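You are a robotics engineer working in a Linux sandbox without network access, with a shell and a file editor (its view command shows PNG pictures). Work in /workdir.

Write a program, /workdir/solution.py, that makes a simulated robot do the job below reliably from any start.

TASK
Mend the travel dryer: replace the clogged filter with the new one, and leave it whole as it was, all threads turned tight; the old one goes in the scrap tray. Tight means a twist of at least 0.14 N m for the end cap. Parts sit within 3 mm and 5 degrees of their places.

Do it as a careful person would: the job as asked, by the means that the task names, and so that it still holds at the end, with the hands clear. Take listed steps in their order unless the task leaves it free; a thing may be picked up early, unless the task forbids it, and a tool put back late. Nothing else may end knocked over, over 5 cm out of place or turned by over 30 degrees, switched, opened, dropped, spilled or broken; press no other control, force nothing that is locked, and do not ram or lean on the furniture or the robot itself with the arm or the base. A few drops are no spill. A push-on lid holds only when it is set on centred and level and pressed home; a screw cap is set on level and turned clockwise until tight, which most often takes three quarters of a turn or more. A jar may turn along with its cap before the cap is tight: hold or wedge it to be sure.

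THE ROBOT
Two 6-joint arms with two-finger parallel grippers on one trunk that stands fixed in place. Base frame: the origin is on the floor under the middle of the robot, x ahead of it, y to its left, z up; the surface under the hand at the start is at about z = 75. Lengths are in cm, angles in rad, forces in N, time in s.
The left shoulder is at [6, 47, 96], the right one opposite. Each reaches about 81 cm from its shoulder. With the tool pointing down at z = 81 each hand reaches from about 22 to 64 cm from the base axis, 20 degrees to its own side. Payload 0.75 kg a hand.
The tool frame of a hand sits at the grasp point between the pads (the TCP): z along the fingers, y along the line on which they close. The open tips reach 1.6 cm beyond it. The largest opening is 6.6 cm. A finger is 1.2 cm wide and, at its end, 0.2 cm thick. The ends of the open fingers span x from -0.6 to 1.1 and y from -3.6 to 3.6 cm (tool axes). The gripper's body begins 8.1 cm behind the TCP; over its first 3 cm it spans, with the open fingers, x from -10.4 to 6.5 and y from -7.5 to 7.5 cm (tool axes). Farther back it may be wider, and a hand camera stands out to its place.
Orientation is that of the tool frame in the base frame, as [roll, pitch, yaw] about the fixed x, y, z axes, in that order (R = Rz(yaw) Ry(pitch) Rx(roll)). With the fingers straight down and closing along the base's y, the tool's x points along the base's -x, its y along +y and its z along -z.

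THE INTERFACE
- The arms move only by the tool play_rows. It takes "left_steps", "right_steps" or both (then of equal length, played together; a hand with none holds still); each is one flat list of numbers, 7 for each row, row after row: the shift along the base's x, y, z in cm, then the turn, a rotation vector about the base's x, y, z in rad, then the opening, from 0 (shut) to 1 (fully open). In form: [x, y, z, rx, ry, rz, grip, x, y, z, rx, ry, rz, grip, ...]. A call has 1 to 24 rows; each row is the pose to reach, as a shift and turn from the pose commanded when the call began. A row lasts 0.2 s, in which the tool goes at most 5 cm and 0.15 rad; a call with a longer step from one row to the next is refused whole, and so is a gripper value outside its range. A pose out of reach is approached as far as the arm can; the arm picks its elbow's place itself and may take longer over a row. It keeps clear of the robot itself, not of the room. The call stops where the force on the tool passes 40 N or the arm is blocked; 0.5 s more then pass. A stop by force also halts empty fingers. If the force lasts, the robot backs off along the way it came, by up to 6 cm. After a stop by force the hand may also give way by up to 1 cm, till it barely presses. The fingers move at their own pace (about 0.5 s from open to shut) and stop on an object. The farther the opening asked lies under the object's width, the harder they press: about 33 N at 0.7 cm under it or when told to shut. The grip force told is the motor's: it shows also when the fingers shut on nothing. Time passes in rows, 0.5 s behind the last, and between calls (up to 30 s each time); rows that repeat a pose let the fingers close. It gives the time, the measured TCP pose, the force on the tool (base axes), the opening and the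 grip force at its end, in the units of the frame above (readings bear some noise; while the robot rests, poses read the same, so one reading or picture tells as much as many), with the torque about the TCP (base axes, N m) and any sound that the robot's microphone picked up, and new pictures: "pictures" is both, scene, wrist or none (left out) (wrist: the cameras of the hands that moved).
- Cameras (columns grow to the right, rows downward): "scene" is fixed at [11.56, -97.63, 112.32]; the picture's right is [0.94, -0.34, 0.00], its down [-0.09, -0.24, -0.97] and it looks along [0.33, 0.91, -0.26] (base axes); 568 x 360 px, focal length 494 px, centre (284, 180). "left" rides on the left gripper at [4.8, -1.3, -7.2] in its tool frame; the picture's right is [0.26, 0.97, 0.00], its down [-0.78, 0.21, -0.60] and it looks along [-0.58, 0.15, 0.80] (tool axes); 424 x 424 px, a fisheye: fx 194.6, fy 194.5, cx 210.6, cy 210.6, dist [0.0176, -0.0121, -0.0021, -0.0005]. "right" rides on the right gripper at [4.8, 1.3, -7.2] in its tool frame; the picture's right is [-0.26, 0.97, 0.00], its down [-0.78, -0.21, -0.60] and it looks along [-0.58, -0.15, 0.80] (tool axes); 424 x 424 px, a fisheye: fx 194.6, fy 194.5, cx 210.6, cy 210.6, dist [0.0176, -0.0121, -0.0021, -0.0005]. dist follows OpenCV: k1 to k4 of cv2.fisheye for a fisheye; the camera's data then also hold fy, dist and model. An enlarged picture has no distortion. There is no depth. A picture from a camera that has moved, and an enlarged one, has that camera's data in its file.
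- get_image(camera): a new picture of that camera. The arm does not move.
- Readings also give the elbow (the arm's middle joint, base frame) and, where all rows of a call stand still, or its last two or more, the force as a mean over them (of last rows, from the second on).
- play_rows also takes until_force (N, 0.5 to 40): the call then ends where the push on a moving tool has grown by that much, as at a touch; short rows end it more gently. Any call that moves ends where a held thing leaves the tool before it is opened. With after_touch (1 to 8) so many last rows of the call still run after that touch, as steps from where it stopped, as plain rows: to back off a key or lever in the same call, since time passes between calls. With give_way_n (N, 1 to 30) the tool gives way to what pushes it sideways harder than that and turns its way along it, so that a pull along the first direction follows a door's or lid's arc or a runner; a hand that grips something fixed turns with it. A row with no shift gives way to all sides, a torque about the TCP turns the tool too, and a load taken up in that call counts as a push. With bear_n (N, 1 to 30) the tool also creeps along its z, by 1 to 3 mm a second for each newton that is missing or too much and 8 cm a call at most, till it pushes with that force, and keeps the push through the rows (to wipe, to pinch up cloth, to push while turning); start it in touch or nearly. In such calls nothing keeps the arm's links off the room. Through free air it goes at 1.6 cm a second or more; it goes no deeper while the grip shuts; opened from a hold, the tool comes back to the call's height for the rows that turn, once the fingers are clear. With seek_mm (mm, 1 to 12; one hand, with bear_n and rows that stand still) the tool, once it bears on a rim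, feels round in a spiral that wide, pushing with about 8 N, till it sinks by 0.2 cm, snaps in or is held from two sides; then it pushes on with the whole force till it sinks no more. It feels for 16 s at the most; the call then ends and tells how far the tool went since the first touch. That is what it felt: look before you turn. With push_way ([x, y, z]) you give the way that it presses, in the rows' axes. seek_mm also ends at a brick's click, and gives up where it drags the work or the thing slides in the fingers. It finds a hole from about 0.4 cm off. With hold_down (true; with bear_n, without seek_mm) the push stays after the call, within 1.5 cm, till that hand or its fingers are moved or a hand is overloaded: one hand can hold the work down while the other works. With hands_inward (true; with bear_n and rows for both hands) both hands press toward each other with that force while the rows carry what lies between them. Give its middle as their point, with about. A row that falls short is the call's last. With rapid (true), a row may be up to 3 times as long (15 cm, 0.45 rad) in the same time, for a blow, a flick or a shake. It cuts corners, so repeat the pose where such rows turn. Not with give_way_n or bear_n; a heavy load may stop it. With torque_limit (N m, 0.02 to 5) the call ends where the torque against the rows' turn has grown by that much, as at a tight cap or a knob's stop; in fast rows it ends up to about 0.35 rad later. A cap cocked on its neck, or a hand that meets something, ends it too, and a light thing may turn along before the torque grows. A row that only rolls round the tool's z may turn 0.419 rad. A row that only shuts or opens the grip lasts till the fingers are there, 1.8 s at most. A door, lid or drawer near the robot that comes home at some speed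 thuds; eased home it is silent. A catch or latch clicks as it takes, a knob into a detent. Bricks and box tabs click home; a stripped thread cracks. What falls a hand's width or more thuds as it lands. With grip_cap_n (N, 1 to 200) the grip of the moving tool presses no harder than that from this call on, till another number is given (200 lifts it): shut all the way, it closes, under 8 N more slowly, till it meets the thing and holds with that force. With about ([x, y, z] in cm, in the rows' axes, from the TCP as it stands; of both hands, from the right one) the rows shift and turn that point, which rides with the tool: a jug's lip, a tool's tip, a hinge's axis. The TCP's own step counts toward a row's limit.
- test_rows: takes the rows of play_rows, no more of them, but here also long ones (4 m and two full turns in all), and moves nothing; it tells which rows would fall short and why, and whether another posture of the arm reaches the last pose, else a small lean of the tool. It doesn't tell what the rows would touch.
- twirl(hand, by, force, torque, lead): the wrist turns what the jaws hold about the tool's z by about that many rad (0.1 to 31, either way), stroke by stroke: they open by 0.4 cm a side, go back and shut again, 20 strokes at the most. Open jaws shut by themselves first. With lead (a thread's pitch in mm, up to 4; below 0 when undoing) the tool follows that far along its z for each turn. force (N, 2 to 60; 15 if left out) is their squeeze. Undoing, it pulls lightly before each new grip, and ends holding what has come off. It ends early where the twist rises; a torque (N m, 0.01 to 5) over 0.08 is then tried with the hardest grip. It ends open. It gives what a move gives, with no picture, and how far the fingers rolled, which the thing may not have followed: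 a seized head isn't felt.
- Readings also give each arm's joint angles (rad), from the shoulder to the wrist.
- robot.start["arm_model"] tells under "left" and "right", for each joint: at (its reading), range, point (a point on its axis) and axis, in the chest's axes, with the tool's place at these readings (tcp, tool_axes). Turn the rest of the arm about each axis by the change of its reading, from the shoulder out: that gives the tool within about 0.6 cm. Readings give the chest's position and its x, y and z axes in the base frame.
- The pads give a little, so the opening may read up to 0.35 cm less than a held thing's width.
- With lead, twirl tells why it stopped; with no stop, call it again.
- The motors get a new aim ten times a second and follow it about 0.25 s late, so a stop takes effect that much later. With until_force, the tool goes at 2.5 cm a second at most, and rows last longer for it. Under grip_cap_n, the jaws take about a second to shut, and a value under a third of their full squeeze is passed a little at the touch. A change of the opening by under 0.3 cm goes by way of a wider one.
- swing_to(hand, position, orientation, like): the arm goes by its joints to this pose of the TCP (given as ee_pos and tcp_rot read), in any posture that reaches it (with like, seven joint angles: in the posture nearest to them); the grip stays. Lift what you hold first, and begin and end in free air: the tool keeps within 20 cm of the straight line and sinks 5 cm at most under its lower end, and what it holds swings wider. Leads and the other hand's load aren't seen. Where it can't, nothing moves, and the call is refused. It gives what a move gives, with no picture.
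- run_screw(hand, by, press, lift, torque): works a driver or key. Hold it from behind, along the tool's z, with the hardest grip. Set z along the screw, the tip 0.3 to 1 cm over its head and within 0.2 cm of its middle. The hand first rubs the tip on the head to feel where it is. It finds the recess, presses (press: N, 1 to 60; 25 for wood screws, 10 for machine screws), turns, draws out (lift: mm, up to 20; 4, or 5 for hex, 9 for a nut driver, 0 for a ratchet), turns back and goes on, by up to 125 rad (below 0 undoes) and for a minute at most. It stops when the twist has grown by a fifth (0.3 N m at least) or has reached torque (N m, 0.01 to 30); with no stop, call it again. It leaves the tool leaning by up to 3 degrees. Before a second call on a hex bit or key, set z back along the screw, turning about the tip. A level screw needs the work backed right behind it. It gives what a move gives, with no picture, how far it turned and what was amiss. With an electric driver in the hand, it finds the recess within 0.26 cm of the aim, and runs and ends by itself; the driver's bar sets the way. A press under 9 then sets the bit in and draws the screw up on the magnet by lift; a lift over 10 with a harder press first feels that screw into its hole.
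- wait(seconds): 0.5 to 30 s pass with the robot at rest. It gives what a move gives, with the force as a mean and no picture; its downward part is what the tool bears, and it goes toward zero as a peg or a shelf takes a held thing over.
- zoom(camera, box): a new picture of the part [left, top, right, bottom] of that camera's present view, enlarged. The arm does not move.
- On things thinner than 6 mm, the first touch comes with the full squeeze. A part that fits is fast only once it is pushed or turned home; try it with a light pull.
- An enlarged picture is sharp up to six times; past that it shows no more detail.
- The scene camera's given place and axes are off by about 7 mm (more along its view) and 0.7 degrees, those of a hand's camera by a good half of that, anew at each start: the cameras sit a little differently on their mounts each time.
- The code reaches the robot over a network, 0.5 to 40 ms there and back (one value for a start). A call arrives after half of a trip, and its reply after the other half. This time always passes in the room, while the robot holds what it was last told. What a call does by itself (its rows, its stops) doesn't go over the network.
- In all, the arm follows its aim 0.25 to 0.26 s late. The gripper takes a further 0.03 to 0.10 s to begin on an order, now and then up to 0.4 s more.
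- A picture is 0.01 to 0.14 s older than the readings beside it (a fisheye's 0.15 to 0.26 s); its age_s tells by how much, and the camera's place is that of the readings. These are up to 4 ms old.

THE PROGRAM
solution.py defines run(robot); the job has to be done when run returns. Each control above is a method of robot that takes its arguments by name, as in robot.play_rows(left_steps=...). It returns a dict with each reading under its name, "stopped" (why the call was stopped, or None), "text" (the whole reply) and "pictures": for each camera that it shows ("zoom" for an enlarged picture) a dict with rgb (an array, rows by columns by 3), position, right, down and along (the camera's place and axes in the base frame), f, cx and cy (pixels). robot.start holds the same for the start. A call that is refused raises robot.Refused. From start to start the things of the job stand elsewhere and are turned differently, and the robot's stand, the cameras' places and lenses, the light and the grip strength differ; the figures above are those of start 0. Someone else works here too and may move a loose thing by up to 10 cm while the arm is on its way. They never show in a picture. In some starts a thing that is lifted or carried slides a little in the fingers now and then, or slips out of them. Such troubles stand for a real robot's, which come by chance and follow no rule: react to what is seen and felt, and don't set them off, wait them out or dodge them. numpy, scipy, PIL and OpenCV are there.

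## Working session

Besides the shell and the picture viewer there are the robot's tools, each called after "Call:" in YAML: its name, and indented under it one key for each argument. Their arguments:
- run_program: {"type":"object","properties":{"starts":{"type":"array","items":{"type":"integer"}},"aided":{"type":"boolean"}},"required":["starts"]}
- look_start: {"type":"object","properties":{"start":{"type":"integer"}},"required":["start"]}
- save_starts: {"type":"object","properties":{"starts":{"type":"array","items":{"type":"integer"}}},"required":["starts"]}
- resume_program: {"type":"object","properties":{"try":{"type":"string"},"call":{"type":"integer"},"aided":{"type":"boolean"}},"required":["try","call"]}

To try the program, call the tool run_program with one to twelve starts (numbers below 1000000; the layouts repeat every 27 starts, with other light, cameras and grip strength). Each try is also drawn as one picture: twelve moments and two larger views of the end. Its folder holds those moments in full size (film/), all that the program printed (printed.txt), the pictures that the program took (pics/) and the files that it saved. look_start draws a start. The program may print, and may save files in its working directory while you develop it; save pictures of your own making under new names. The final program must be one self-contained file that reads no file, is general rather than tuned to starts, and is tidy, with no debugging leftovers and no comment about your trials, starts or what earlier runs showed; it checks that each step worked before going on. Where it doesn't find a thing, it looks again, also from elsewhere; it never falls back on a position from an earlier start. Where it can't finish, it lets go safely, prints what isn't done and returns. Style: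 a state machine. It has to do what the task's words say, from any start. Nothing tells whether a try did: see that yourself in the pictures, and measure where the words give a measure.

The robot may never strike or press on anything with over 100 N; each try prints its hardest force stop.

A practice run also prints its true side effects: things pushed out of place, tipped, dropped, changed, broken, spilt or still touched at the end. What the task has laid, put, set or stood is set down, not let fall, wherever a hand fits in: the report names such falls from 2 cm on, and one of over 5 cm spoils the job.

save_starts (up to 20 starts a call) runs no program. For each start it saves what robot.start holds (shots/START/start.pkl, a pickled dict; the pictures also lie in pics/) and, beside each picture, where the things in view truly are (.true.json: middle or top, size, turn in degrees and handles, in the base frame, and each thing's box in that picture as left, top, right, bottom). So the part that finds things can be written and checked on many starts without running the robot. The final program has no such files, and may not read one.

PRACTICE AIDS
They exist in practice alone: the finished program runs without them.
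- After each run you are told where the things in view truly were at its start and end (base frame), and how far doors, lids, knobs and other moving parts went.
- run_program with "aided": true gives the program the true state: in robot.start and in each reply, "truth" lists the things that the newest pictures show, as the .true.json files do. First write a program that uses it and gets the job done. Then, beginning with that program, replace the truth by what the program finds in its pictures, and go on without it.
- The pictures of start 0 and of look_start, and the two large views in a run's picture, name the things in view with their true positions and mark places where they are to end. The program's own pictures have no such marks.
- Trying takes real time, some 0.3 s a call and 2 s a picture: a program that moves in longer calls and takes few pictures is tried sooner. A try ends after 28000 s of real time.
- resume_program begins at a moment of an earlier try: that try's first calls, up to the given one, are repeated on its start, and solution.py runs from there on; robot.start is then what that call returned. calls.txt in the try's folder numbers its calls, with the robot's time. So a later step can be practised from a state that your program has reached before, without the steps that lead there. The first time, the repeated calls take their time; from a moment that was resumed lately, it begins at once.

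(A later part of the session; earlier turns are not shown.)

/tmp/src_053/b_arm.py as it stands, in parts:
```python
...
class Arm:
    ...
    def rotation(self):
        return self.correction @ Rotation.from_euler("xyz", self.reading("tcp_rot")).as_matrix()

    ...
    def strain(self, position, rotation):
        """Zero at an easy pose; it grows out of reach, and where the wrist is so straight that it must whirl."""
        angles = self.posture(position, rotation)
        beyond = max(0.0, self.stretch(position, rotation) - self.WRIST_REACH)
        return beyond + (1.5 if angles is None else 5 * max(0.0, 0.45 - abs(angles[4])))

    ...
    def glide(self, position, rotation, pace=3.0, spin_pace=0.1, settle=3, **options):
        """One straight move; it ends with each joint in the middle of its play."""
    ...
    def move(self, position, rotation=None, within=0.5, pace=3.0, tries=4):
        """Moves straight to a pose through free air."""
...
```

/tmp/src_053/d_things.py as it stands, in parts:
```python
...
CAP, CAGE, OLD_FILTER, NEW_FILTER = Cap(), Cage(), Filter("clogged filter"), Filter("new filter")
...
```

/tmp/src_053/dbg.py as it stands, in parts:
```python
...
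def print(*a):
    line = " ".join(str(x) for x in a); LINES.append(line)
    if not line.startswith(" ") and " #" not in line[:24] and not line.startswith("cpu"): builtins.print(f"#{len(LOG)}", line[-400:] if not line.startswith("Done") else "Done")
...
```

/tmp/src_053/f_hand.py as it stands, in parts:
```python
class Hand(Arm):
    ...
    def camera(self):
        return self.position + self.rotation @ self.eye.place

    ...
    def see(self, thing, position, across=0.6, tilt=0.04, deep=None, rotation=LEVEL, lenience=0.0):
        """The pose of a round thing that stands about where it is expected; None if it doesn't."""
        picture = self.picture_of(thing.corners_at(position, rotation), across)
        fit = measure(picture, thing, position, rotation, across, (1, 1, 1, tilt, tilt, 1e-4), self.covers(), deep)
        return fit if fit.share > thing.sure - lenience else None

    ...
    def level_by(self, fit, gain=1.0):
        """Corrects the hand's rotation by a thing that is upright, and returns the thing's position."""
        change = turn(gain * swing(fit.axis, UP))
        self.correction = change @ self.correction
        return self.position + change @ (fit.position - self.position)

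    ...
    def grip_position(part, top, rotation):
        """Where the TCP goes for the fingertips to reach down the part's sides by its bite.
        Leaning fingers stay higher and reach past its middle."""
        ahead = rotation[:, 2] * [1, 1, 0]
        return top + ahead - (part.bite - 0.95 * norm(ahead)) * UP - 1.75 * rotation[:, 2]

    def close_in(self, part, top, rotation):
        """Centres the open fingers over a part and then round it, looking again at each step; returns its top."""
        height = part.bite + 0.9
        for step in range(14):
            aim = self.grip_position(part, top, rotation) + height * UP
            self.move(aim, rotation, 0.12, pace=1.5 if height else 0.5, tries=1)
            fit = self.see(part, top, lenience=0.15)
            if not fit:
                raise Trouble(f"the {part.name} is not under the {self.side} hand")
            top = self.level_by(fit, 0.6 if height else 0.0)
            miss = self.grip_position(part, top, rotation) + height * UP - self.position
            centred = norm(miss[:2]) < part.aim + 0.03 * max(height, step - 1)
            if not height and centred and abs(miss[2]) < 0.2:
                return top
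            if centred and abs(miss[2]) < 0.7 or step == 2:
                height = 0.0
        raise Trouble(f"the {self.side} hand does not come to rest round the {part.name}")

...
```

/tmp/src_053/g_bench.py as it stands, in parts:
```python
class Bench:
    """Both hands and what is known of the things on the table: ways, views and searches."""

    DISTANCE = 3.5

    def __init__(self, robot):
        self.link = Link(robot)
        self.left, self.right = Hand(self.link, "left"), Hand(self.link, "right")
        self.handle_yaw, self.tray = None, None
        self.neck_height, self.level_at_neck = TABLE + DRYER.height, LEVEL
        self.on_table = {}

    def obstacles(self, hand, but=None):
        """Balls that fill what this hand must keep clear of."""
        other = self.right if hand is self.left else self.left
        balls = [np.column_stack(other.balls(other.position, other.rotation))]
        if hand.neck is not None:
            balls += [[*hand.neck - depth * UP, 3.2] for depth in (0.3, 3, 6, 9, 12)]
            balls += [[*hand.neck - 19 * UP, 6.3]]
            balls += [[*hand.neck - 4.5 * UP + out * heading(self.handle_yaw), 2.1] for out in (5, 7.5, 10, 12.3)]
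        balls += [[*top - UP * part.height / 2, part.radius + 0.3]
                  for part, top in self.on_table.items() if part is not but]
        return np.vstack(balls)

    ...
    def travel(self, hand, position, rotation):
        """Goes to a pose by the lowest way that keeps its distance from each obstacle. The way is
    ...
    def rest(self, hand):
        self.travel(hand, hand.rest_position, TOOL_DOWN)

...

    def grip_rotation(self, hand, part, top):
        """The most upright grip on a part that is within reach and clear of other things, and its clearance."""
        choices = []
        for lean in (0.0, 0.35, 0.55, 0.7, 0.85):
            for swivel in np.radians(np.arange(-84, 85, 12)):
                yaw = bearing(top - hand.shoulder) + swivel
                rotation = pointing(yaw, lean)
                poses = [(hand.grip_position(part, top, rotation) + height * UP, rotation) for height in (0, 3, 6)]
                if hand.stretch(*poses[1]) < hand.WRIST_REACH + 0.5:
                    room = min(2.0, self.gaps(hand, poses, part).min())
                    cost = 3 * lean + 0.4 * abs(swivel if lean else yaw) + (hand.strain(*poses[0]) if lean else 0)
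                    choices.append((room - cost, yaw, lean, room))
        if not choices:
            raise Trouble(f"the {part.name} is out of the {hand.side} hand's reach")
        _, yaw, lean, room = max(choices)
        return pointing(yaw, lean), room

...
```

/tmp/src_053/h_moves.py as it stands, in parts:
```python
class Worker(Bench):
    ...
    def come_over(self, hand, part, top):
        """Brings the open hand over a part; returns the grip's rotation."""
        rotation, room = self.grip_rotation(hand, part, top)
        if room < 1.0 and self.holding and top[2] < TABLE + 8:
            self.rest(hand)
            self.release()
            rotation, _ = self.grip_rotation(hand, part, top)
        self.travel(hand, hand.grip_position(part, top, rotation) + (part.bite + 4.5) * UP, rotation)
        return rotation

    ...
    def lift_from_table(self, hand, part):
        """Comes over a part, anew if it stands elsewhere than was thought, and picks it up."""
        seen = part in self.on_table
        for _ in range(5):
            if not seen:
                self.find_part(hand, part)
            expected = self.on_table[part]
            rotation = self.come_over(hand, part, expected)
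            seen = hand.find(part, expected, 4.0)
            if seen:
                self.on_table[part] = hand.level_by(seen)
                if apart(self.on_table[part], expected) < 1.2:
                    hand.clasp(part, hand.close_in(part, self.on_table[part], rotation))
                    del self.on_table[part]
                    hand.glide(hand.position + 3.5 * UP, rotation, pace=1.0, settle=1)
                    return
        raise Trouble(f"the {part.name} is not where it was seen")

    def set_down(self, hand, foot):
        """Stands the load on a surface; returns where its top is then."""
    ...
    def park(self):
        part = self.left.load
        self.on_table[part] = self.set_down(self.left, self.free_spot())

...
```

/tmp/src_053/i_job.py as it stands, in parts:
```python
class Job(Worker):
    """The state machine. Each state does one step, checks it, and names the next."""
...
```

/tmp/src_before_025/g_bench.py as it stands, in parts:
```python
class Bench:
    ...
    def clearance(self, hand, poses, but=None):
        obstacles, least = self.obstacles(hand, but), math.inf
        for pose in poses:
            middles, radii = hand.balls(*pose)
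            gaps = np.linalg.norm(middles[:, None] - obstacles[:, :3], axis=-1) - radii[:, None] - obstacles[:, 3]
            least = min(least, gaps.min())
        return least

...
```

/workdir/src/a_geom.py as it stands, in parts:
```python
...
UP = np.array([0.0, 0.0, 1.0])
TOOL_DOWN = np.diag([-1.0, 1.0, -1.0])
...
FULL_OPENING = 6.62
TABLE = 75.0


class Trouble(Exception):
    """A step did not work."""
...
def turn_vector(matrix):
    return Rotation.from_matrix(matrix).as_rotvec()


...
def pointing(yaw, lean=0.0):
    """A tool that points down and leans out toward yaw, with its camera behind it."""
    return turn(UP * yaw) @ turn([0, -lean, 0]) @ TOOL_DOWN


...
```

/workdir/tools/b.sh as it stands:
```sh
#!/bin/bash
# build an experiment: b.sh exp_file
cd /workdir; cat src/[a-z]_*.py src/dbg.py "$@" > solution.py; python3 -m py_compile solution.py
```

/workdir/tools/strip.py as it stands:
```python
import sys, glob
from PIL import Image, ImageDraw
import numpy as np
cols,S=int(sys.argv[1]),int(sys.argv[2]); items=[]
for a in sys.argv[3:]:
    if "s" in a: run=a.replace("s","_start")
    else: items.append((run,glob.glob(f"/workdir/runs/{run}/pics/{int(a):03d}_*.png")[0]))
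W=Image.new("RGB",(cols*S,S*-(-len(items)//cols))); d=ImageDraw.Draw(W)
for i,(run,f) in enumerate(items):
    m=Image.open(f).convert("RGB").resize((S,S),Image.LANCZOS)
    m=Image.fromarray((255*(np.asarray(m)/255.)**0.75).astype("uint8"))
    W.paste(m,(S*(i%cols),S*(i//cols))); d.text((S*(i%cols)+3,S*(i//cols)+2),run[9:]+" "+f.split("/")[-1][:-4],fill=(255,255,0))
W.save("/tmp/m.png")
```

```bash
cd /workdir; cp -r src /tmp/src_055; python3 - <<'EOF'
def sub(p,a,b):
    s=open(p).read(); assert s.count(a)==1,(p,a); open(p,'w').write(s.replace(a,b))
sub('src/a_geom.py',"TABLE = 75.0\n","TABLE = 75.0\nDECK_FRONT, DECK_TOP = 17.5, 83.0\n")
sub('src/f_hand.py','''        """Centres the open fingers over a part and then round it, looking again at each step; returns its top."""
''','''        """Centres the open fingers over a part and then round it, looking again at each step; returns its top.
        Where the robot's own deck comes between the camera and the part, the last clear sight of it holds."""
''')
sub('src/f_hand.py','''            fit = self.see(part, top, lenience=0.15)
            if not fit:
                raise Trouble(f"the {part.name} is not under the {self.side} hand")
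            top = self.level_by(fit, 0.6 if height else 0.0)
''','''            screened = self.camera[0] < DECK_FRONT + 1.0 and top[2] < DECK_TOP
            fit = self.see(part, top, lenience=0.0 if screened else 0.15)
            if fit:
                top = self.level_by(fit, 0.6 if height else 0.0)
            elif not screened:
                raise Trouble(f"the {part.name} is not under the {self.side} hand")
''')
sub('src/g_bench.py','''        if hand.neck is not None:
            balls +=''','''        balls += [[DECK_FRONT - 0.7, y, DECK_TOP - 0.7, 1.0] for y in np.arange(-50, 50, 1.5)]
        if hand.neck is not None:
            balls +=''')
sub('src/h_moves.py','''        """Brings the open hand over a part; returns the grip's rotation."""''','''        """Brings the open hand over a part, with its camera in front of the deck; returns the grip's rotation."""''')
sub('src/h_moves.py','''        self.travel(hand, hand.grip_position(part, top, rotation) + (part.bite + 4.5) * UP, rotation)
''','''        above = hand.grip_position(part, top, rotation) + (part.bite + 4.5) * UP
        above[0] = max(above[0], DECK_FRONT + 0.5 - (rotation @ hand.eye.place)[0])
        self.travel(hand, above, rotation)
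''')
EOF
cat > src/exp16.py <<'EOF'


_spot = Job.free_spot
def _awkward(self):
    _spot(self); y = self.left.neck[1]
    spot = np.array([21.0, y + 15, TABLE]) if self.left.load is CAP else np.array([20.4, y + 25, TABLE])
    print("PARK", self.left.load.name, spot); return spot
Job.free_spot = _awkward
EOF
tools/b.sh src/exp16.py && echo ok
```

```text
ok
```

Call:
run_program:
  starts: [411219,193686,216613]

```text
start 411219: the program ran to its end; ended at 381 s after 280 calls; force stops 0; side effects: hd cage on the floor; hd cap on the floor; picture: runs/056_start411219/film.png
truly, at the start (base frame, cm): cordless travel dryer middle [33.3, 10.9, 83.4], turned -145.0 degrees; new filter middle [36.3, 34.1, 76.5], turned -113.0 degrees; end cap middle [36.5, 13.1, 92.5], turned -145.0 degrees; scrap tray top [46.0, -10.0, 75.4], turned -68.0 degrees; scrap tray middle [46.0, -10.0, 76.4], turned -68.0 degrees; old toothbrush middle [56.0, 6.5, 75.8], turned -10.0 degrees; brush-cleaning rake middle [55.1, 13.0, 75.7], turned 10.0 degrees
truly, at the end (base frame, cm): cordless travel dryer middle [33.1, 11.1, 83.4], turned -143.0 degrees; new filter middle [36.3, 13.4, 91.9], turned -119.0 degrees; mesh cage middle [10.0, 25.9, 0.9], turned -103.0 degrees; clogged filter middle [46.4, -9.8, 76.9], turned -135.0 degrees; scrap tray top [46.0, -10.0, 75.4], turned -68.0 degrees; sponge middle [55.0, 30.0, 76.6]; scrap tray middle [46.0, -10.0, 76.4], turned -68.0 degrees; brush-cleaning rake middle [55.1, 13.0, 75.7], turned 10.0 degrees; hair dryer plug middle [57.8, 52.5, 79.1], turned -90.0 degrees
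truly, parts that move: spray bottle trigger turns from 0 (shut) to 20 (open) degrees: -0 at the start, -0 to -0 on the way, -0 at the end; top left table drawer slides from 0 (shut) to 344 (open) mm: 0 at the start, 0 to 0 on the way, 0 at the end; hair dryer switch slides from 0 (shut) to 24 (open) mm: -0 at the start, -0 to -0 on the way, -0 at the end; centre table drawer slides from 0 (shut) to 344 (open) mm: 0 at the start, 0 to 0 on the way, 0 at the end; middle left table drawer slides from 0 (shut) to 344 (open) mm: 0 at the start, 0 to 0 on the way, 0 at the end
#80 PARK end cap [21.   28.35 75.  ]
#106 PARK mesh cage [20.4  38.48 75.  ]
#112 Trouble: the left hand did not get to [20. 38. 78.]
#126 PARK mesh cage [20.4  38.24 75.  ]
#241 Trouble: the mesh cage is out of the left hand's reach
#259 Trouble: the mesh cage is out of the left hand's reach
#274 Trouble: the mesh cage is out of the left hand's reach
#280 Not done: put in the new filter and the mesh cage, and turn the end cap tight; take the hands clear

start 193686: the program ran to its end; ended at 425 s after 307 calls; force stops 0; side effects: none; picture: runs/056_start193686/film.png
truly, at the start (base frame, cm): cordless travel dryer middle [28.0, -0.3, 83.4], turned -60.0 degrees; new filter middle [26.9, 21.0, 76.5], turned -61.0 degrees; end cap middle [26.0, 3.0, 92.5], turned -60.0 degrees; scrap tray top [29.3, -26.8, 75.4], turned -64.0 degrees; sponge middle [50.0, 20.0, 76.6]; scrap tray middle [29.3, -26.8, 76.4], turned -64.0 degrees; brush-cleaning rake middle [50.1, 3.0, 75.7], turned 10.0 degrees; old toothbrush middle [51.0, -3.5, 75.8], turned -10.0 degrees; lilac hairbrush middle [55.6, 11.0, 76.4], turned 3.0 degrees; plastic cup middle [65.5, 20.0, 80.0], turned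 -90.0 degrees; hair dryer plug middle [52.8, 42.5, 79.1], turned -90.0 degrees
truly, at the end (base frame, cm): cordless travel dryer middle [27.8, -0.3, 83.4], turned -58.0 degrees; new filter middle [25.7, 3.0, 91.9], turned -64.0 degrees; mesh cage middle [20.3, 28.7, 75.9], turned -69.0 degrees; end cap middle [20.7, 18.5, 76.7], turned 88.0 degrees; clogged filter middle [29.2, -26.7, 76.9], turned -18.0 degrees; scrap tray top [29.3, -26.8, 75.4], turned -64.0 degrees; scrap tray middle [29.3, -26.8, 76.4], turned -64.0 degrees; hair dryer plug middle [52.8, 42.5, 79.1], turned -90.0 degrees; sponge middle [50.0, 20.0, 76.6]; dryer leaflet middle [66.5, -28.5, 88.3], turned -90.0 degrees
truly, parts that move: spray bottle trigger turns from 0 (shut) to 20 (open) degrees: -0 at the start, -0 to -0 on the way, -0 at the end; centre table drawer slides from 0 (shut) to 344 (open) mm: 0 at the start, 0 to 0 on the way, 0 at the end; hair dryer switch slides from 0 (shut) to 24 (open) mm: -0 at the start, -0 to -0 on the way, -0 at the end; top right table drawer slides from 0 (shut) to 344 (open) mm: 0 at the start, 0 to 0 on the way, 0 at the end
#82 PARK end cap [21.   17.53 75.  ]
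#110 PARK mesh cage [20.4 27.7 75. ]
#116 Trouble: the left hand did not get to [20. 28. 78.]
#129 PARK mesh cage [20.4  27.82 75.  ]
#192 Trouble: the new filter is not under the left hand
#274 Trouble: the left hand did not get to [20. 28. 77.]
#301 Trouble: the left hand did not get to [20. 28. 77.]
#307 Not done: put in the new filter and the mesh cage, and turn the end cap tight; take the hands clear

start 216613: the program ran to its end; ended at 513 s after 489 calls; force stops 0; side effects: hd cage on the floor; hd cap on the floor; picture: runs/056_start216613/film.png
truly, at the start (base frame, cm): cordless travel dryer middle [36.4, 7.9, 83.4], turned -93.0 degrees; new filter middle [41.4, 24.6, 76.5], turned -98.0 degrees; end cap middle [36.6, 11.7, 92.5], turned -93.0 degrees; scrap tray top [41.1, -17.7, 75.4], turned -61.0 degrees; scrap tray middle [41.1, -17.7, 76.4], turned -61.0 degrees; sponge middle [55.0, 30.0, 76.6]; brush-cleaning rake middle [55.1, 13.0, 75.7], turned 10.0 degrees; old toothbrush middle [56.0, 6.5, 75.8], turned -10.0 degrees; lilac hairbrush middle [60.6, 21.0, 76.4], turned 3.0 degrees
truly, at the end (base frame, cm): cordless travel dryer middle [36.0, 8.1, 83.4], turned -92.0 degrees; new filter middle [36.2, 12.0, 91.9], turned -101.0 degrees; mesh cage middle [-50.0, 82.6, 0.9], turned -18.0 degrees; clogged filter middle [41.5, -17.5, 76.9], turned -68.0 degrees; scrap tray top [41.1, -17.7, 75.4], turned -61.0 degrees; scrap tray middle [41.1, -17.7, 76.4], turned -61.0 degrees; sponge middle [55.0, 30.0, 76.6]; hair dryer plug middle [57.8, 52.5, 79.1], turned -90.0 degrees; brush-cleaning rake middle [55.1, 13.0, 75.7], turned 10.0 degrees
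truly, parts that move: spray bottle trigger turns from 0 (shut) to 20 (open) degrees: -0 at the start, -0 to -0 on the way, -0 at the end; centre table drawer slides from 0 (shut) to 344 (open) mm: 0 at the start, 0 to 0 on the way, 0 at the end; top left table drawer slides from 0 (shut) to 344 (open) mm: 0 at the start, 0 to 0 on the way, 0 at the end; top right table drawer slides from 0 (shut) to 344 (open) mm: 0 at the start, 0 to 0 on the way, 0 at the end; hair dryer switch slides from 0 (shut) to 24 (open) mm: -0 at the start, -0 to -0 on the way, -0 at the end; middle left table drawer slides from 0 (shut) to 344 (open) mm: 0 at the start, 0 to 0 on the way, 0 at the end
#80 PARK end cap [21.   26.67 75.  ]
#109 PARK mesh cage [20.4  37.06 75.  ]
#311 Trouble: the mesh cage is not to be seen standing on the table
#370 Trouble: the mesh cage is not to be seen standing on the table
#426 Trouble: the mesh cage is not to be seen standing on the table
#483 Trouble: the mesh cage is not to be seen standing on the table
#489 Not done: put in the new filter and the mesh cage, and turn the end cap tight; take the hands clear
```

```bash
cd /workdir; python3 - <<'EOF'
import pickle, numpy as np
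np.set_printoptions(precision=2,suppress=True,linewidth=200)
L=pickle.load(open("runs/056_start193686/log.pkl","rb"))["log"]
for n,c,kw,r in L:
    if c=="play_rows" and (83<=n<=90 or 111<=n<=116 or 130<=n<=138 or 270<=n<=274):
        said=" | ".join(l for l in r["text"].split("\n") if l and not l.startswith(("left_","right_","chest","time","left joints","right joints")))
        print(n,np.array(r["left_ee_pos"]),np.array(r["left_tcp_rot"]),r["left_force"],r["left_gripper_width"],said[:260])
EOF
python3 tools/strip.py 3 420 056s411219 $(ls runs/056_start411219/pics | grep left.png | sed -n '6p;8p;9p' | cut -c1-3 | tr '\n' ' ')
```

```text
83 [20.8  17.71 82.29] [-3.12  0.03  2.87] [0.4, -0.4, 0.9] 5.7 
85 [20.87 17.78 79.66] [-3.12  0.02  2.88] [0.4, -0.6, 3.1] 5.7 left hand out of reach, approached as far as the arm can: row 4 (row 4: the arm would meet the robot's body; short by 0.8 cm and 0.0 rad)
86 [20.87 17.78 79.65] [-3.12  0.02  2.88] [0.0, -0.1, 3.4] 5.7 left hand out of reach, approached as far as the arm can: row 1 (row 1: the arm would meet the robot's body; short by 1.0 cm and 0.017 rad)
87 [20.87 17.79 79.65] [-3.12  0.02  2.88] [-1.3, -0.2, 2.7] 5.7 left hand out of reach, approached as far as the arm can: row 1 (row 1: the arm would meet the robot's body; short by 0.9 cm and 0.017 rad)
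88 [20.86 17.8  79.64] [-3.12  0.02  2.88] [0.8, 0.8, 2.4] 5.7 left hand out of reach, approached as far as the arm can: row 1 (row 1: the arm would meet the robot's body; short by 1.0 cm and 0.017 rad)
89 [20.86 17.81 79.63] [-3.12  0.02  2.88] [0.1, 0.0, 3.3] 5.7 left hand out of reach, approached as far as the arm can: row 1 (row 1: the arm would meet the robot's body; short by 0.0 cm and 0.0 rad)
90 [20.86 17.73 79.62] [-3.12  0.02  2.88] [-0.2, -1.9, 2.7] 6.61 
111 [20.47 27.88 81.89] [-3.11  0.05  3.04] [0.4, 0.6, -0.3] 4.68 
113 [20.22 27.96 80.2 ] [-3.11  0.05  3.04] [0.9, 0.2, 2.2] 4.68 left hand out of reach, approached as far as the arm can: row 3 (row 3: the arm would meet the robot's body; short by 1.0 cm and 0.0 rad)
114 [20.21 27.97 80.19] [-3.12  0.05  3.04] [0.3, 0.7, 2.0] 4.68 left hand out of reach, approached as far as the arm can: row 1 (row 1: the arm would meet the robot's body; short by 1.1 cm and 0.0 rad)
115 [20.2  27.97 80.19] [-3.12  0.05  3.04] [0.4, 0.2, 2.6] 4.68 left hand out of reach, approached as far as the arm can: row 1 (row 1: the arm would meet the robot's body; short by 1.1 cm and 0.0 rad)
116 [20.2  27.98 80.18] [-3.12  0.05  3.04] [0.8, -0.3, 2.7] 4.68 left hand out of reach, approached as far as the arm can: row 1 (row 1: the arm would meet the robot's body; short by 1.0 cm and 0.0 rad)
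130 [20.3  27.97 81.86] [-3.11  0.06  3.05] [-0.3, 1.6, 1.2] 4.68 
132 [20.17 28.03 80.02] [-3.12  0.05  3.05] [0.5, -1.0, 2.0] 4.68 left hand out of reach, approached as far as the arm can: row 3 (row 3: the arm would meet the robot's body; short by 0.8 cm and 0.0 rad)
133 [20.06 28.17 79.68] [-3.12  0.04  3.05] [-1.2, 1.7, 2.8] 4.68 left hand out of reach, approached as far as the arm can: row 1 (row 1: the arm would meet the robot's body; short by 0.7 cm and 0.0 rad)
134 [20.06 28.18 79.67] [-3.12  0.04  3.05] [-0.8, 0.2, 1.9] 4.68 left hand out of reach, approached as far as the arm can: row 1 (row 1: the arm would meet the robot's body; short by 0.9 cm and 0.0 rad)
135 [20.06 28.18 79.67] [-3.12  0.04  3.05] [-1.1, 0.9, 1.8] 4.68 left hand out of reach, approached as far as the arm can: row 1 (row 1: the arm would meet the robot's body; short by 0.8 cm and 0.0 rad)
136 [20.06 28.17 79.66] [-3.12  0.04  3.05] [-0.7, 0.6, 1.9] 4.68 left hand out of reach, approached as far as the arm can: row 1 (row 1: the arm would meet the robot's body; short by 0.0 cm and 0.0 rad)
137 [20.   28.13 79.67] [-3.12  0.04  3.05] [-1.6, -1.4, 0.9] 6.56 
138 [19.96 28.22 82.12] [-3.12  0.04  3.04] [-1.5, 0.6, -1.4] 6.56 
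270 [20.52 28.44 79.3 ] [-3.12  0.02  3.08] [1.9, -1.2, -1.7] 6.6 
272 [20.39 28.13 79.36] [-3.12  0.02  3.09] [0.2, -0.9, 2.1] 6.6 
274 [20.46 28.1  79.33] [-3.11  0.02  3.09] [0.4, 0.5, 3.9] 6.6 left hand out of reach, approached as far as the arm can: row 1 (row 1: the arm would meet the robot's body; short by 0.7 cm and 0.017 rad)
```

View /tmp/m.png

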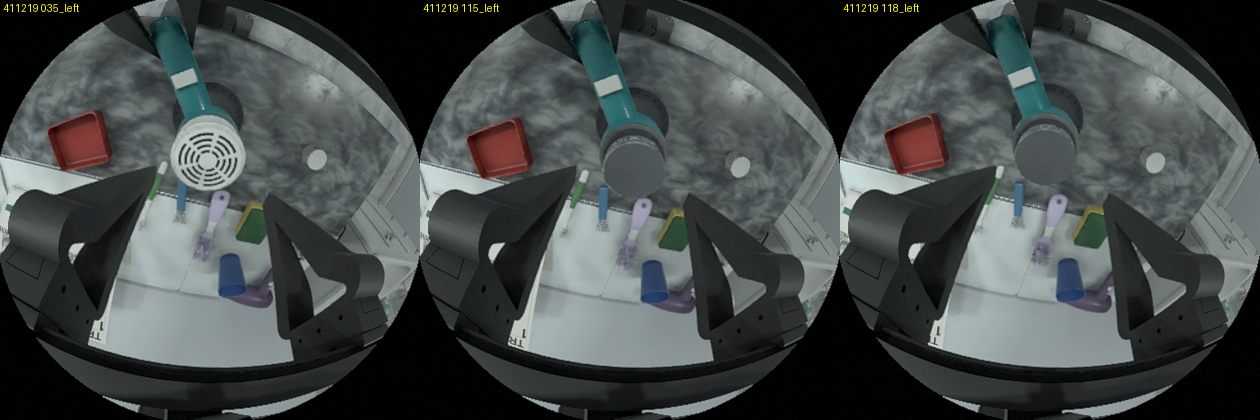

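```bash
cd /workdir; cat > src/exp17.py <<'EOF'


import re
def run(robot):
    job = Job(robot); hand = job.left
    job.rest(job.right)
    hand.move(np.array([26.0, 25.0, 100.0]), TOOL_DOWN); hand.move(np.array([24.0, 25.0, 90.0]), TOOL_DOWN)
    first = True
    for yaw, lean in [(0, 0), (10, 0), (20, 0), (30, 0), (-15, 0), (-90, 0), (-150, 0), (-170, 0), (0, -0.2), (0, -0.35), (0, -0.5), (15, -0.35), (-15, -0.35), (-30, -0.35), (-30, -0.5)]:
        line = []
        for x in (19.5, 20.5, 21.5, 22.5, 23.5, 24.5):
            R = pointing(math.radians(yaw), lean); zs = np.arange(84, 75.9, -0.5)
            spin = turn_vector(R @ hand.rotation.T)
            rows = [np.r_[np.array([x, 25, 90]) - hand.position, spin, 1.0]] + [np.r_[np.array([x, 25, z]) - hand.position, spin, 1.0] for z in zs]
            text = robot.test_rows(left_steps=[float(v) for r in rows for v in r])["text"]
            if first: builtins.print(text[:600]); first = False
            m = re.search(r"rows? (\d+)", text)
            line.append(f"{zs[max(0, int(m.group(1)) - 3)]:.1f}" if m and "short" in text and "body" in text else "ok  " if "body" not in text else "?")
        builtins.print(yaw, lean, line)
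EOF
tools/b.sh src/exp17.py && echo ok
```

```text
ok
```

Call:
run_program:
  starts: [15]

```text
start 15: the program ran to its end; ended at 8 s after 93 calls; force stops 0; side effects: none; picture: runs/057_start15/film.png
truly, at the start (base frame, cm): cordless travel dryer middle [28.0, -0.3, 83.4], turned -60.0 degrees; new filter middle [26.9, 21.0, 76.5], turned -61.0 degrees; end cap middle [26.0, 3.0, 92.5], turned -60.0 degrees; scrap tray top [29.3, -26.8, 75.4], turned -64.0 degrees; scrap tray middle [29.3, -26.8, 76.4], turned -64.0 degrees; old toothbrush middle [51.0, -3.5, 75.8], turned -10.0 degrees; brush-cleaning rake middle [50.1, 3.0, 75.7], turned 10.0 degrees; sponge middle [50.0, 20.0, 76.6]; dryer leaflet middle [66.5, -28.5, 88.3], turned -90.0 degrees; lilac hairbrush middle [55.6, 11.0, 76.4], turned 3.0 degrees
truly, at the end (base frame, cm): cordless travel dryer middle [28.0, -0.3, 83.4], turned -60.0 degrees; new filter middle [26.9, 21.0, 76.5], turned -61.0 degrees; end cap middle [26.0, 3.0, 92.5], turned -60.0 degrees; scrap tray top [29.3, -26.8, 75.4], turned -64.0 degrees; sponge middle [50.0, 20.0, 76.6]; scrap tray middle [29.3, -26.8, 76.4], turned -64.0 degrees; hair dryer plug middle [52.8, 42.5, 79.1], turned -90.0 degrees; brush-cleaning rake middle [50.1, 3.0, 75.7], turned 10.0 degrees; lilac hairbrush middle [55.6, 11.0, 76.4], turned 3.0 degrees; old toothbrush middle [51.0, -3.5, 75.8], turned -10.0 degrees; plastic cup middle [65.5, 20.0, 80.0], turned -90.0 degrees; dryer leaflet middle [66.5, -28.5, 88.3], turned -90.0 degrees
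left hand would fall short: row 12, 13, 14, 15, 16, 17, 18 (row 12: the arm would meet the robot's body; short by 0.5 cm and 0.0 rad; no clear posture reaches the last pose from here; it does with the tool turned by [0.0, 0.262, 0.0] rad about the base axes)
0 0 ['79.5', 'ok  ', 'ok  ', 'ok  ', 'ok  ', 'ok  ']
10 0 ['83.0', '79.5', 'ok  ', 'ok  ', 'ok  ', 'ok  ']
20 0 ['84.0', '82.0', '79.5', 'ok  ', 'ok  ', 'ok  ']
30 0 ['84.0', '83.5', '81.0', '79.0', 'ok  ', 'ok  ']
-15 0 ['84.0', '80.5', '78.5', 'ok  ', 'ok  ', 'ok  ']
-90 0 ['84.0', '84.0', '83.5', '81.0', 'ok  ', 'ok  ']
-150 0 ['84.0', '82.5', '80.5', '78.0', 'ok  ', 'ok  ']
-170 0 ['81.5', '79.5', 'ok  ', 'ok  ', 'ok  ', 'ok  ']
0 -0.2 ['ok  ', 'ok  ', 'ok  ', 'ok  ', 'ok  ', 'ok  ']
0 -0.35 ['ok  ', 'ok  ', 'ok  ', 'ok  ', 'ok  ', 'ok  ']
0 -0.5 ['ok  ', 'ok  ', 'ok  ', 'ok  ', 'ok  ', 'ok  ']
15 -0.35 ['84.0', 'ok  ', 'ok  ', 'ok  ', 'ok  ', 'ok  ']
-15 -0.35 ['84.0', 'ok  ', 'ok  ', 'ok  ', 'ok  ', 'ok  ']
-30 -0.35 ['84.0', '84.0', 'ok  ', 'ok  ', 'ok  ', 'ok  ']
-30 -0.5 ['84.0', '84.0', 'ok  ', 'ok  ', 'ok  ', 'ok  ']
```

```bash
cd /workdir; for f in a_geom f_hand g_bench h_moves; do cp /tmp/src_055/$f.py src/; done; python3 - <<'EOF'
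def sub(p,a,b):
    s=open(p).read(); assert s.count(a)==1,(p,a); open(p,'w').write(s.replace(a,b))
sub('src/g_bench.py','''    DISTANCE = 3.5
''','''    DISTANCE = 3.5
    DECK_FRONT, DECK_TOP = 17.5, 83.0
''')
sub('src/g_bench.py','''        """Balls that fill what this hand must keep clear of."""''','''        """Balls that fill what this hand must keep clear of, the edge of the robot's own deck among it."""''')
sub('src/g_bench.py','''        if hand.neck is not None:
            balls +=''','''        balls += [[self.DECK_FRONT - 0.7, y, self.DECK_TOP - 0.7, 1.0] for y in np.arange(-50, 50, 1.5)]
        if hand.neck is not None:
            balls +=''')
sub('src/g_bench.py','''    def grip_rotation(self, hand, part, top):
        """The most upright grip on a part that is within reach and clear of other things, and its clearance."""
        choices = []
        for lean in (0.0, 0.35, 0.55, 0.7, 0.85):
''','''    def beside_deck(self, top):
        """Whether a part stands so near the deck that only a hand that leans away from it gets down to it."""
        return top[0] < self.DECK_FRONT + 5.5 and top[2] < self.DECK_TOP

    def grip_rotation(self, hand, part, top):
        """The most upright grip on a part that is within reach and clear of other things, and its clearance."""
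        choices = []
        for lean in [-0.25] if self.beside_deck(top) else [0.0, 0.35, 0.55, 0.7, 0.85]:
''')
sub('src/g_bench.py','''                    cost = 3 * lean + 0.4 * abs(swivel if lean else yaw) + (hand.strain(*poses[0]) if lean else 0)
''','''                    cost = 3 * lean + 0.4 * abs(swivel) + hand.strain(*poses[0]) if lean > 0 else 0.4 * abs(yaw)
''')
sub('src/h_moves.py','''        """Comes over a part, anew if it stands elsewhere than was thought, and picks it up."""
        seen = part in self.on_table
        for _ in range(5):
''','''        """Comes over a part, anew if it stands elsewhere than was thought, and picks it up. What the left
        hand takes from beside the deck it stands elsewhere first, for a grip from which it sees the neck."""
        seen = part in self.on_table
        for _ in range(6):
''')
sub('src/h_moves.py','''                    hand.glide(hand.position + 3.5 * UP, rotation, pace=1.0, settle=1)
                    return
''','''                    hand.glide(hand.position + 3.5 * UP, rotation, pace=1.0, settle=1)
                    if hand is self.right or not self.beside_deck(expected):
                        return
                    self.park()
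''')
EOF
cat > src/exp16.py <<'EOF'


_spot, _setting, AWKWARD = Job.free_spot, Job.setting_rotation, set()
def _awkward(self):
    spot = _spot(self); y = self.left.neck[1]
    if self.left.load not in AWKWARD and self.left.load in (CAP, CAGE):
        AWKWARD.add(self.left.load)
        spot = np.array([21.2, y + 15, TABLE]) if self.left.load is CAP else np.array([20.7, y + 25, TABLE])
    print("PARK", self.left.load.name, spot); return spot
def _straight(self, hand, foot):
    return hand.correction @ TOOL_DOWN if foot[0] < 22 else _setting(self, hand, foot)
Job.free_spot, Job.setting_rotation = _awkward, _straight
EOF
tools/b.sh src/exp16.py && echo ok
```

```text
ok
```

Call:
run_program:
  starts: [193686,888861,338631]

```text
start 193686: the program ran to its end; ended at 506 s after 352 calls; force stops 0; side effects: none; picture: runs/058_start193686/film.png
truly, at the start (base frame, cm): cordless travel dryer middle [28.0, -0.3, 83.4], turned -60.0 degrees; new filter middle [26.9, 21.0, 76.5], turned -61.0 degrees; end cap middle [26.0, 3.0, 92.5], turned -60.0 degrees; scrap tray top [29.3, -26.8, 75.4], turned -64.0 degrees; sponge middle [50.0, 20.0, 76.6]; scrap tray middle [29.3, -26.8, 76.4], turned -64.0 degrees; brush-cleaning rake middle [50.1, 3.0, 75.7], turned 10.0 degrees; old toothbrush middle [51.0, -3.5, 75.8], turned -10.0 degrees; lilac hairbrush middle [55.6, 11.0, 76.4], turned 3.0 degrees; plastic cup middle [65.5, 20.0, 80.0], turned -90.0 degrees; hair dryer plug middle [52.8, 42.5, 79.1], turned -90.0 degrees
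truly, at the end (base frame, cm): cordless travel dryer middle [27.4, 0.0, 83.4], turned -60.0 degrees; end cap middle [25.5, 3.4, 92.5], turned 55.0 degrees; clogged filter middle [29.2, -26.6, 76.9], turned -8.0 degrees; scrap tray top [29.3, -26.8, 75.4], turned -64.0 degrees; scrap tray middle [29.3, -26.8, 76.4], turned -64.0 degrees; sponge middle [50.0, 20.0, 76.6]; dryer leaflet middle [66.5, -28.5, 88.3], turned -90.0 degrees
truly, parts that move: spray bottle trigger turns from 0 (shut) to 20 (open) degrees: -0 at the start, -0 to -0 on the way, -0 at the end; centre table drawer slides from 0 (shut) to 344 (open) mm: 0 at the start, 0 to 0 on the way, 0 at the end; hair dryer switch slides from 0 (shut) to 24 (open) mm: -0 at the start, -0 to -0 on the way, -0 at the end; top right table drawer slides from 0 (shut) to 344 (open) mm: 0 at the start, 0 to 0 on the way, 0 at the end
#78 PARK end cap [21.2  17.58 75.  ]
#113 PARK mesh cage [20.7  27.89 75.  ]
#229 PARK mesh cage [31.   19.73 75.  ]
#280 PARK end cap [29.5  20.26 75.  ]
#352 Done

start 888861: the program ran to its end; ended at 611 s after 621 calls; force stops 0; side effects: none; picture: runs/058_start888861/film.png
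truly, at the start (base frame, cm): cordless travel dryer middle [30.1, 4.1, 83.4], turned -116.0 degrees; new filter middle [27.1, 21.3, 76.5], turned -159.0 degrees; end cap middle [31.8, 7.6, 92.5], turned -116.0 degrees; scrap tray top [27.2, -17.5, 75.4], turned -57.0 degrees; scrap tray middle [27.2, -17.5, 76.4], turned -57.0 degrees; sponge middle [50.0, 25.0, 76.6]; brush-cleaning rake middle [50.1, 8.0, 75.7], turned 10.0 degrees; old toothbrush middle [51.0, 1.5, 75.8], turned -10.0 degrees; lilac hairbrush middle [55.6, 16.0, 76.4], turned 3.0 degrees; hair dryer plug middle [52.8, 47.5, 79.1], turned -90.0 degrees; spray bottle trigger middle [65.3, 49.5, 97.5], turned to -0.0 degrees (shut 0.0, open 20.0); plastic cup middle [65.5, 25.0, 80.0], turned -90.0 degrees
truly, at the end (base frame, cm): cordless travel dryer middle [29.8, 4.4, 83.4], turned -116.0 degrees; new filter middle [31.5, 7.9, 91.9], turned -159.0 degrees; end cap middle [20.7, 22.1, 76.7], turned 37.0 degrees; clogged filter middle [27.4, -17.5, 76.9], turned -69.0 degrees; scrap tray top [27.2, -17.4, 75.4], turned -57.0 degrees; scrap tray middle [27.2, -17.4, 76.4], turned -57.0 degrees; sponge middle [50.0, 25.0, 76.6]; hair dryer plug middle [52.8, 47.5, 79.1], turned -90.0 degrees; dryer leaflet middle [66.5, -23.5, 88.3], turned -90.0 degrees; brush-cleaning rake middle [50.1, 8.0, 75.7], turned 10.0 degrees; lilac hairbrush middle [55.6, 16.0, 76.4], turned 3.0 degrees
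truly, parts that move: spray bottle trigger turns from 0 (shut) to 20 (open) degrees: -0 at the start, -0 to -0 on the way, -0 at the end
#80 PARK end cap [21.2  23.14 75.  ]
#103 PARK mesh cage [20.7  33.47 75.  ]
#375 Trouble: the mesh cage is not where it was seen
#468 Trouble: the left hand did not get to [19. 32. 83.]
#562 Trouble: the mesh cage is not to be seen standing on the table
#615 Trouble: the mesh cage is not to be seen standing on the table
#621 Not done: put in the new filter and the mesh cage, and turn the end cap tight; take the hands clear

start 338631: the program ran to its end; ended at 502 s after 339 calls; force stops 0; side effects: none; picture: runs/058_start338631/film.png
truly, at the start (base frame, cm): cordless travel dryer middle [24.9, 9.6, 83.4], turned -104.0 degrees; new filter middle [31.1, 28.7, 76.5], turned 22.0 degrees; end cap middle [25.8, 13.4, 92.5], turned -104.0 degrees; scrap tray top [34.7, -16.1, 75.4], turned -79.0 degrees; scrap tray middle [34.7, -16.1, 76.4], turned -79.0 degrees; old toothbrush middle [51.0, 6.5, 75.8], turned -10.0 degrees; brush-cleaning rake middle [50.1, 13.0, 75.7], turned 10.0 degrees; sponge middle [50.0, 30.0, 76.6]
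truly, at the end (base frame, cm): cordless travel dryer middle [24.3, 9.9, 83.4], turned -102.0 degrees; end cap middle [25.1, 13.7, 92.5], turned 23.0 degrees; clogged filter middle [34.9, -15.6, 76.9], turned -73.0 degrees; scrap tray top [34.7, -16.1, 75.4], turned -79.0 degrees; scrap tray middle [34.7, -16.1, 76.4], turned -79.0 degrees; sponge middle [50.0, 30.0, 76.6]; hair dryer plug middle [52.8, 52.5, 79.1], turned -90.0 degrees; brush-cleaning rake middle [50.1, 13.0, 75.7], turned 10.0 degrees; lilac hairbrush middle [55.6, 21.0, 76.4], turned 3.0 degrees; spray bottle trigger middle [65.3, 54.5, 97.5], turned to -0.0 degrees (shut 0.0, open 20.0); plastic cup middle [65.5, 30.0, 80.0], turned -90.0 degrees; old toothbrush middle [51.0, 6.5, 75.8], turned -10.0 degrees
truly, parts that move: spray bottle trigger turns from 0 (shut) to 20 (open) degrees: -0 at the start, -0 to -0 on the way, -0 at the end; hair dryer switch slides from 0 (shut) to 24 (open) mm: -0 at the start, -0 to -0 on the way, -0 at the end
#94 PARK end cap [21.2  28.13 75.  ]
#118 PARK mesh cage [20.7  38.37 75.  ]
#215 PARK mesh cage [31.   31.72 75.  ]
#260 PARK end cap [31.   30.71 75.  ]
#339 Done
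```

```bash
cd /workdir; awk '/put_cage_back/{f=1} f' runs/058_start888861/debug.txt | grep -v "travel" | cut -c1-150 | head -60; grep -n "PARK mesh" -A8 runs/058_start888861/debug.txt | cut -c1-260
```

```text
put_cage_back #188 t=277
  #194 see mesh cage: [19.75 32.83 76.79] d=[ 0.29  0.18 -1.81] tilt=[1.5 1.1] share=0.78 
  #195 see mesh cage: [20.23 32.74 80.12] d=[-0.71  0.18  1.52] tilt=[0.8 2.6] share=0.19 
  #196 see mesh cage: [20.36 37.18 77.78] d=[ 0.21  0.3  -0.82] tilt=[-0.3 -3.3] share=0.21 
find_part #196 t=284 left mesh cage
  #199 see mesh cage: [18.89 32.4  76.6 ] d=[-0.07 -0.16 -0.3 ] tilt=[8.9 0.6] share=0.55 
  #200 see mesh cage: [48.1  35.11 76.97] d=[ 0.34 -0.25  0.07] tilt=[1.2 3.1] share=0.29 
  #201 see mesh cage: [50.44  5.64 76.48] d=[-0.37 -0.17 -0.42] tilt=[-0.5  7.1] share=0.35 
  #202 see mesh cage: [42.96  0.92 76.57] d=[-0.46  0.21 -0.33] tilt=[ 4.2 12.6] share=0.52 
  #205 see mesh cage: [18.38 32.28 77.35] d=[-0.06  0.22  0.45] tilt=[2.6 4. ] share=0.63 
release #206 t=293
    #210 t=301 r swing_to p=[ 29.78 -31.92 105.98] F=[0.5, 0.8, -3.8] T=[0.09, 0.02, 0.12] w=6.56 gf=0.0 j6=0.572 
  #216 see mesh cage: [19.96 32.85 76.75] d=[ 0.07  0.14 -0.15] tilt=[1.  1.1] share=0.46 
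  #217 see mesh cage: [21.94 32.81 75.52] d=[ 0.65  0.31 -1.38] tilt=[ 1.9 -1.9] share=0.21 
  #218 see mesh cage: [20.83 29.92 75.64] d=[ 0.72 -0.31 -1.26] tilt=[2.7 5.6] share=0.14 
find_part #218 t=306 left mesh cage
  #221 see mesh cage: [18.88 32.67 77.23] d=[-0.2  -0.01  0.33] tilt=[5.4 4.9] share=0.52 
  #222 see mesh cage: [44.25 16.39 77.33] d=[-0.11  0.39  0.43] tilt=[  0.8 -16. ] share=0.42 
  #223 see mesh cage: [48.34  5.97 77.28] d=[-0.07 -0.18  0.38] tilt=[-1.   2.1] share=0.43 
  #224 see mesh cage: [22.73 28.61 75.24] d=[-0.4  -0.53 -1.66] tilt=[-1.3  1.8] share=0.29 
  #225 see mesh cage: [ 42.83 -13.84  77.26] d=[-0.02 -0.26  0.36] tilt=[-2.4  1.1] share=0.57 
  #228 see mesh cage: [18.43 32.19 76.82] d=[-0.18  0.05 -0.08] tilt=[8.  5.4] share=0.59 
  #229 see mesh cage: [48.52 18.65 75.8 ] d=[ 0.65 -0.37 -1.1 ] tilt=[-0.9 -0.7] share=0.43 
  #230 see mesh cage: [22.29 28.71 76.63] d=[-0.36 -0.15 -0.27] tilt=[ 0.8 -6.7] share=0.28 
  #233 see mesh cage: [20.02 32.83 76.65] d=[-0.19 -0.08 -0.25] tilt=[ 6.9 -4.5] share=0.52 
  #234 see mesh cage: [43.26 -9.35 76.32] d=[-0.36 -0.39 -0.58] tilt=[-4.5  2.1] share=0.39 
  #235 see mesh cage: [ 43.89 -13.8   77.88] d=[0.01 0.37 0.98] tilt=[-14.3   4.1] share=0.63 
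  #236 see mesh cage: [37.16 49.41 76.81] d=[ 0.04  0.38 -0.09] tilt=[1.2 1.6] share=0.25 
  #239 see mesh cage: [42.98  3.9  77.71] d=[-0.29  0.69  0.81] tilt=[-1.9  0.8] share=0.50 
  #240 see mesh cage: [43.66 14.7  76.98] d=[ 0.38 -0.05  0.08] tilt=[ -0.7 -12.2] share=0.41 
  #241 see mesh cage: [21.64 28.25 77.42] d=[-0.33  0.22  0.52] tilt=[-7.5 -5. ] share=0.43 
  #242 see mesh cage: [38.71 22.46 76.85] d=[ 0.19  0.44 -0.05] tilt=[-0.4  7.3] share=0.34 
  #243 see mesh cage: [43.28 11.05 77.27] d=[-0.25  0.81  0.37] tilt=[-3.5 -0.7] share=0.51 
  #246 see mesh cage: [19.55 32.98 77.69] d=[0.04 0.05 0.79] tilt=[0.4 2.1] share=0.54 
  #247 see mesh cage: [48.24  5.69 76.74] d=[ 0.2  -0.73 -0.16] tilt=[ 2.5 -2.4] share=0.42 
  #248 see mesh cage: [44.93 16.27 76.75] d=[ 0.46  0.05 -0.15] tilt=[-0.9 -5.7] share=0.45 
  #249 see mesh cage: [41.9  -7.17 77.71] d=[-0.79  0.89  0.81] tilt=[-8.7  0.1] share=0.51 
  #250 see mesh cage: [21.43 33.34 78.67] d=[ 0.35 -0.04  1.77] tilt=[-0.3  0.5] share=0.26 
  #256 see mesh cage: [19.95 32.84 76.75] d=[ 0.13  0.11 -0.15] tilt=[0.8 1. ] share=0.43 
  #257 see mesh cage: [21.93 32.68 75.61] d=[ 0.62  0.16 -1.29] tilt=[-2.2  1.3] share=0.23 
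  #258 see mesh cage: [21.25 30.35 75.89] d=[ 0.68 -0.14 -1.01] tilt=[-2.   3.1] share=0.23 
find_part #258 t=331 left mesh cage
  #261 see mesh cage: [18.9  32.55 76.88] d=[-0.19 -0.12 -0.02] tilt=[3.6 1.1] share=0.53 
  #262 see mesh cage: [44.69 15.84 76.38] d=[ 0.08 -0.41 -0.52] tilt=[3.5 0.6] share=0.44 
  #263 see mesh cage: [47.84  6.69 78.18] d=[-0.81  0.54  1.28] tilt=[-0.   0.3] share=0.43 
  #264 see mesh cage: [22.86 28.78 75.74] d=[-0.28 -0.35 -1.16] tilt=[-1.7  0.1] share=0.28 
  #265 see mesh cage: [41.52 -7.32 78.03] d=[-1.07  1.18  1.13] tilt=[-6.9  1.3] share=0.53 
  #268 see mesh cage: [18.41 32.21 76.81] d=[-0.16  0.02 -0.09] tilt=[8.4 5.1] share=0.59 
  #269 see mesh cage: [48.45 18.58 75.76] d=[ 0.79 -0.45 -1.14] tilt=[ 1.8 -2.9] share=0.41 
  #270 see mesh cage: [22.25 28.69 76.47] d=[-0.37 -0.21 -0.43] tilt=[ 2.7 -5.4] share=0.32 
  #273 see mesh cage: [19.95 32.88 76.57] d=[ 0.02 -0.05 -0.33] tilt=[ 6.5 -3.9] share=0.54 
  #274 see mesh cage: [21.85 32.9  78.04] d=[ 0.35 -0.03  1.14] tilt=[-1.1 -1.6] share=0.27 
  #275 see mesh cage: [23.95 28.92 75.68] d=[-0.15  0.15 -1.22] tilt=[1.7 0.7] share=0.22 
  #276 see mesh cage: [51.08 45.19 76.29] d=[ 0.14 -0.25 -0.61] tilt=[-2.3 -4.3] share=0.35 
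  #277 see mesh cage: [43.24 -9.51 76.04] d=[-0.14 -0.76 -0.86] tilt=[-3.6  1.5] share=0.42 
  #280 see mesh cage: [43.57 15.04 76.97] d=[0.05 0.29 0.07] tilt=[ 4.1 -7.6] share=0.39 
  #281 see mesh cage: [21.68 27.99 77.07] d=[-0.29 -0.29  0.17] tilt=[-5.1 -8.5] share=0.39 
  #282 see mesh cage: [42.05  8.94 76.45] d=[ 0.03 -0.54 -0.45] tilt=[3.4 6.5] share=0.54 
  #283 see mesh cage: [38.67 22.46 77.01] d=[0.16 0.45 0.11] tilt=[0.1 1.6] share=0.34 
  #286 see mesh cage: [19.34 32.88 76.95] d=[-0.21 -0.01  0.05] tilt=[ 1.7 -1.5] share=0.57 
77:PARK mesh cage [20.7  33.47 75.  ]
78-    travel #105 l True [ 44.  27. 102.] [21. 33. 81.] short -0.3 gap 3.5 at [17. 25. 82.  1.]
79-  #106 see mesh cage: [20.72 33.61 80.68] d=[ 0.19  0.04 -0.07] tilt=[ 3.3 -0.1] share=0.27 
80-  #106 see mesh cage: [21.28 33.34 81.81] d=[ 0.75 -0.23  1.66] tilt=[ 0.6 -5.4] share=0.21 
81-  #106 see mesh cage: [21.9  33.75 79.96] d=[ 1.37  0.17 -0.39] tilt=[15.3 -1.5] share=0.33 
82-  #106 see mesh cage: [21.03 32.84 81.94] d=[ 0.5  -0.74  1.59] tilt=[-4.   0.1] share=0.21 
83-    load False [-0.08  0.01  0.36] [-0.4 -0.1] 4.58
84-    #111 t=173 l {'bear_n': 4, 'push_way': [0, 0, -1]} p=[20.56 33.52 78.96] F=[1.5, -1.5, 6.3] T=[0.25, 0.25, -0.12] w=4.58 gf=33.2 j6=0.881 left hand out of reach, approached as far as the arm can: row 1 (row 1: the arm would meet the robot's body; short 
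85-remove_old_filter #113 t=176
```

```bash
cd /workdir; cat tools/fits.py | head -20; python3 tools/fits.py 4 330 058s888861:106 058s888861:194 058s888861:216 058s888861:199 058s888861:205 058s888861:233 058s888861:235 058s888861:246 | tail -12
```

```text
#!/usr/bin/env python3
"""fits.py cols size run:n[.k] ... [-r] [-f]: draws logged fits (call number n, k-th fit of it; default the best); -r raw; -f refit"""
exec(open('/workdir/tools/dev.py').read())
THINGS={t.name:t for t in globals().values() if isinstance(t,Thing)}
THINGS['rim']=Ring('rim',2.35,0)
_L={}
def loadlog(run):
    if run not in _L: _L[run]=pickle.load(open(sorted(glob.glob(f'/workdir/runs/{run}/log.pkl') or glob.glob(f'/workdir/runs/{run}*/log.pkl'))[0],'rb'))
    return _L[run]
def loadfits(run): return loadlog(run)['fits']
def pic_of(f):
    d=dict(f['data']); d['rgb']=cv2.imdecode(f['png'],1); return Picture(d,f['place'],f['axes'])
def pick(spec):
    run,n=spec.split(':'); run=run.replace('s','_start') if '_' not in run else run
    near=min((f['n'] for f in loadfits(run)),key=lambda m:abs(m-int(n.split('.')[0])))
    fs=[f for f in loadfits(run) if f['n']==near]
    return fs[int(n.split('.')[1])] if '.' in n else max(fs,key=lambda f:f['fit'][2])
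if __name__=='__main__':
    a=sys.argv[1:]; raw='-r' in a; refit='-f' in a; a=[x for x in a if x[0]!='-']
    cols=int(a[0]); size=int(a[1]); ims=[]; lab=[]
```

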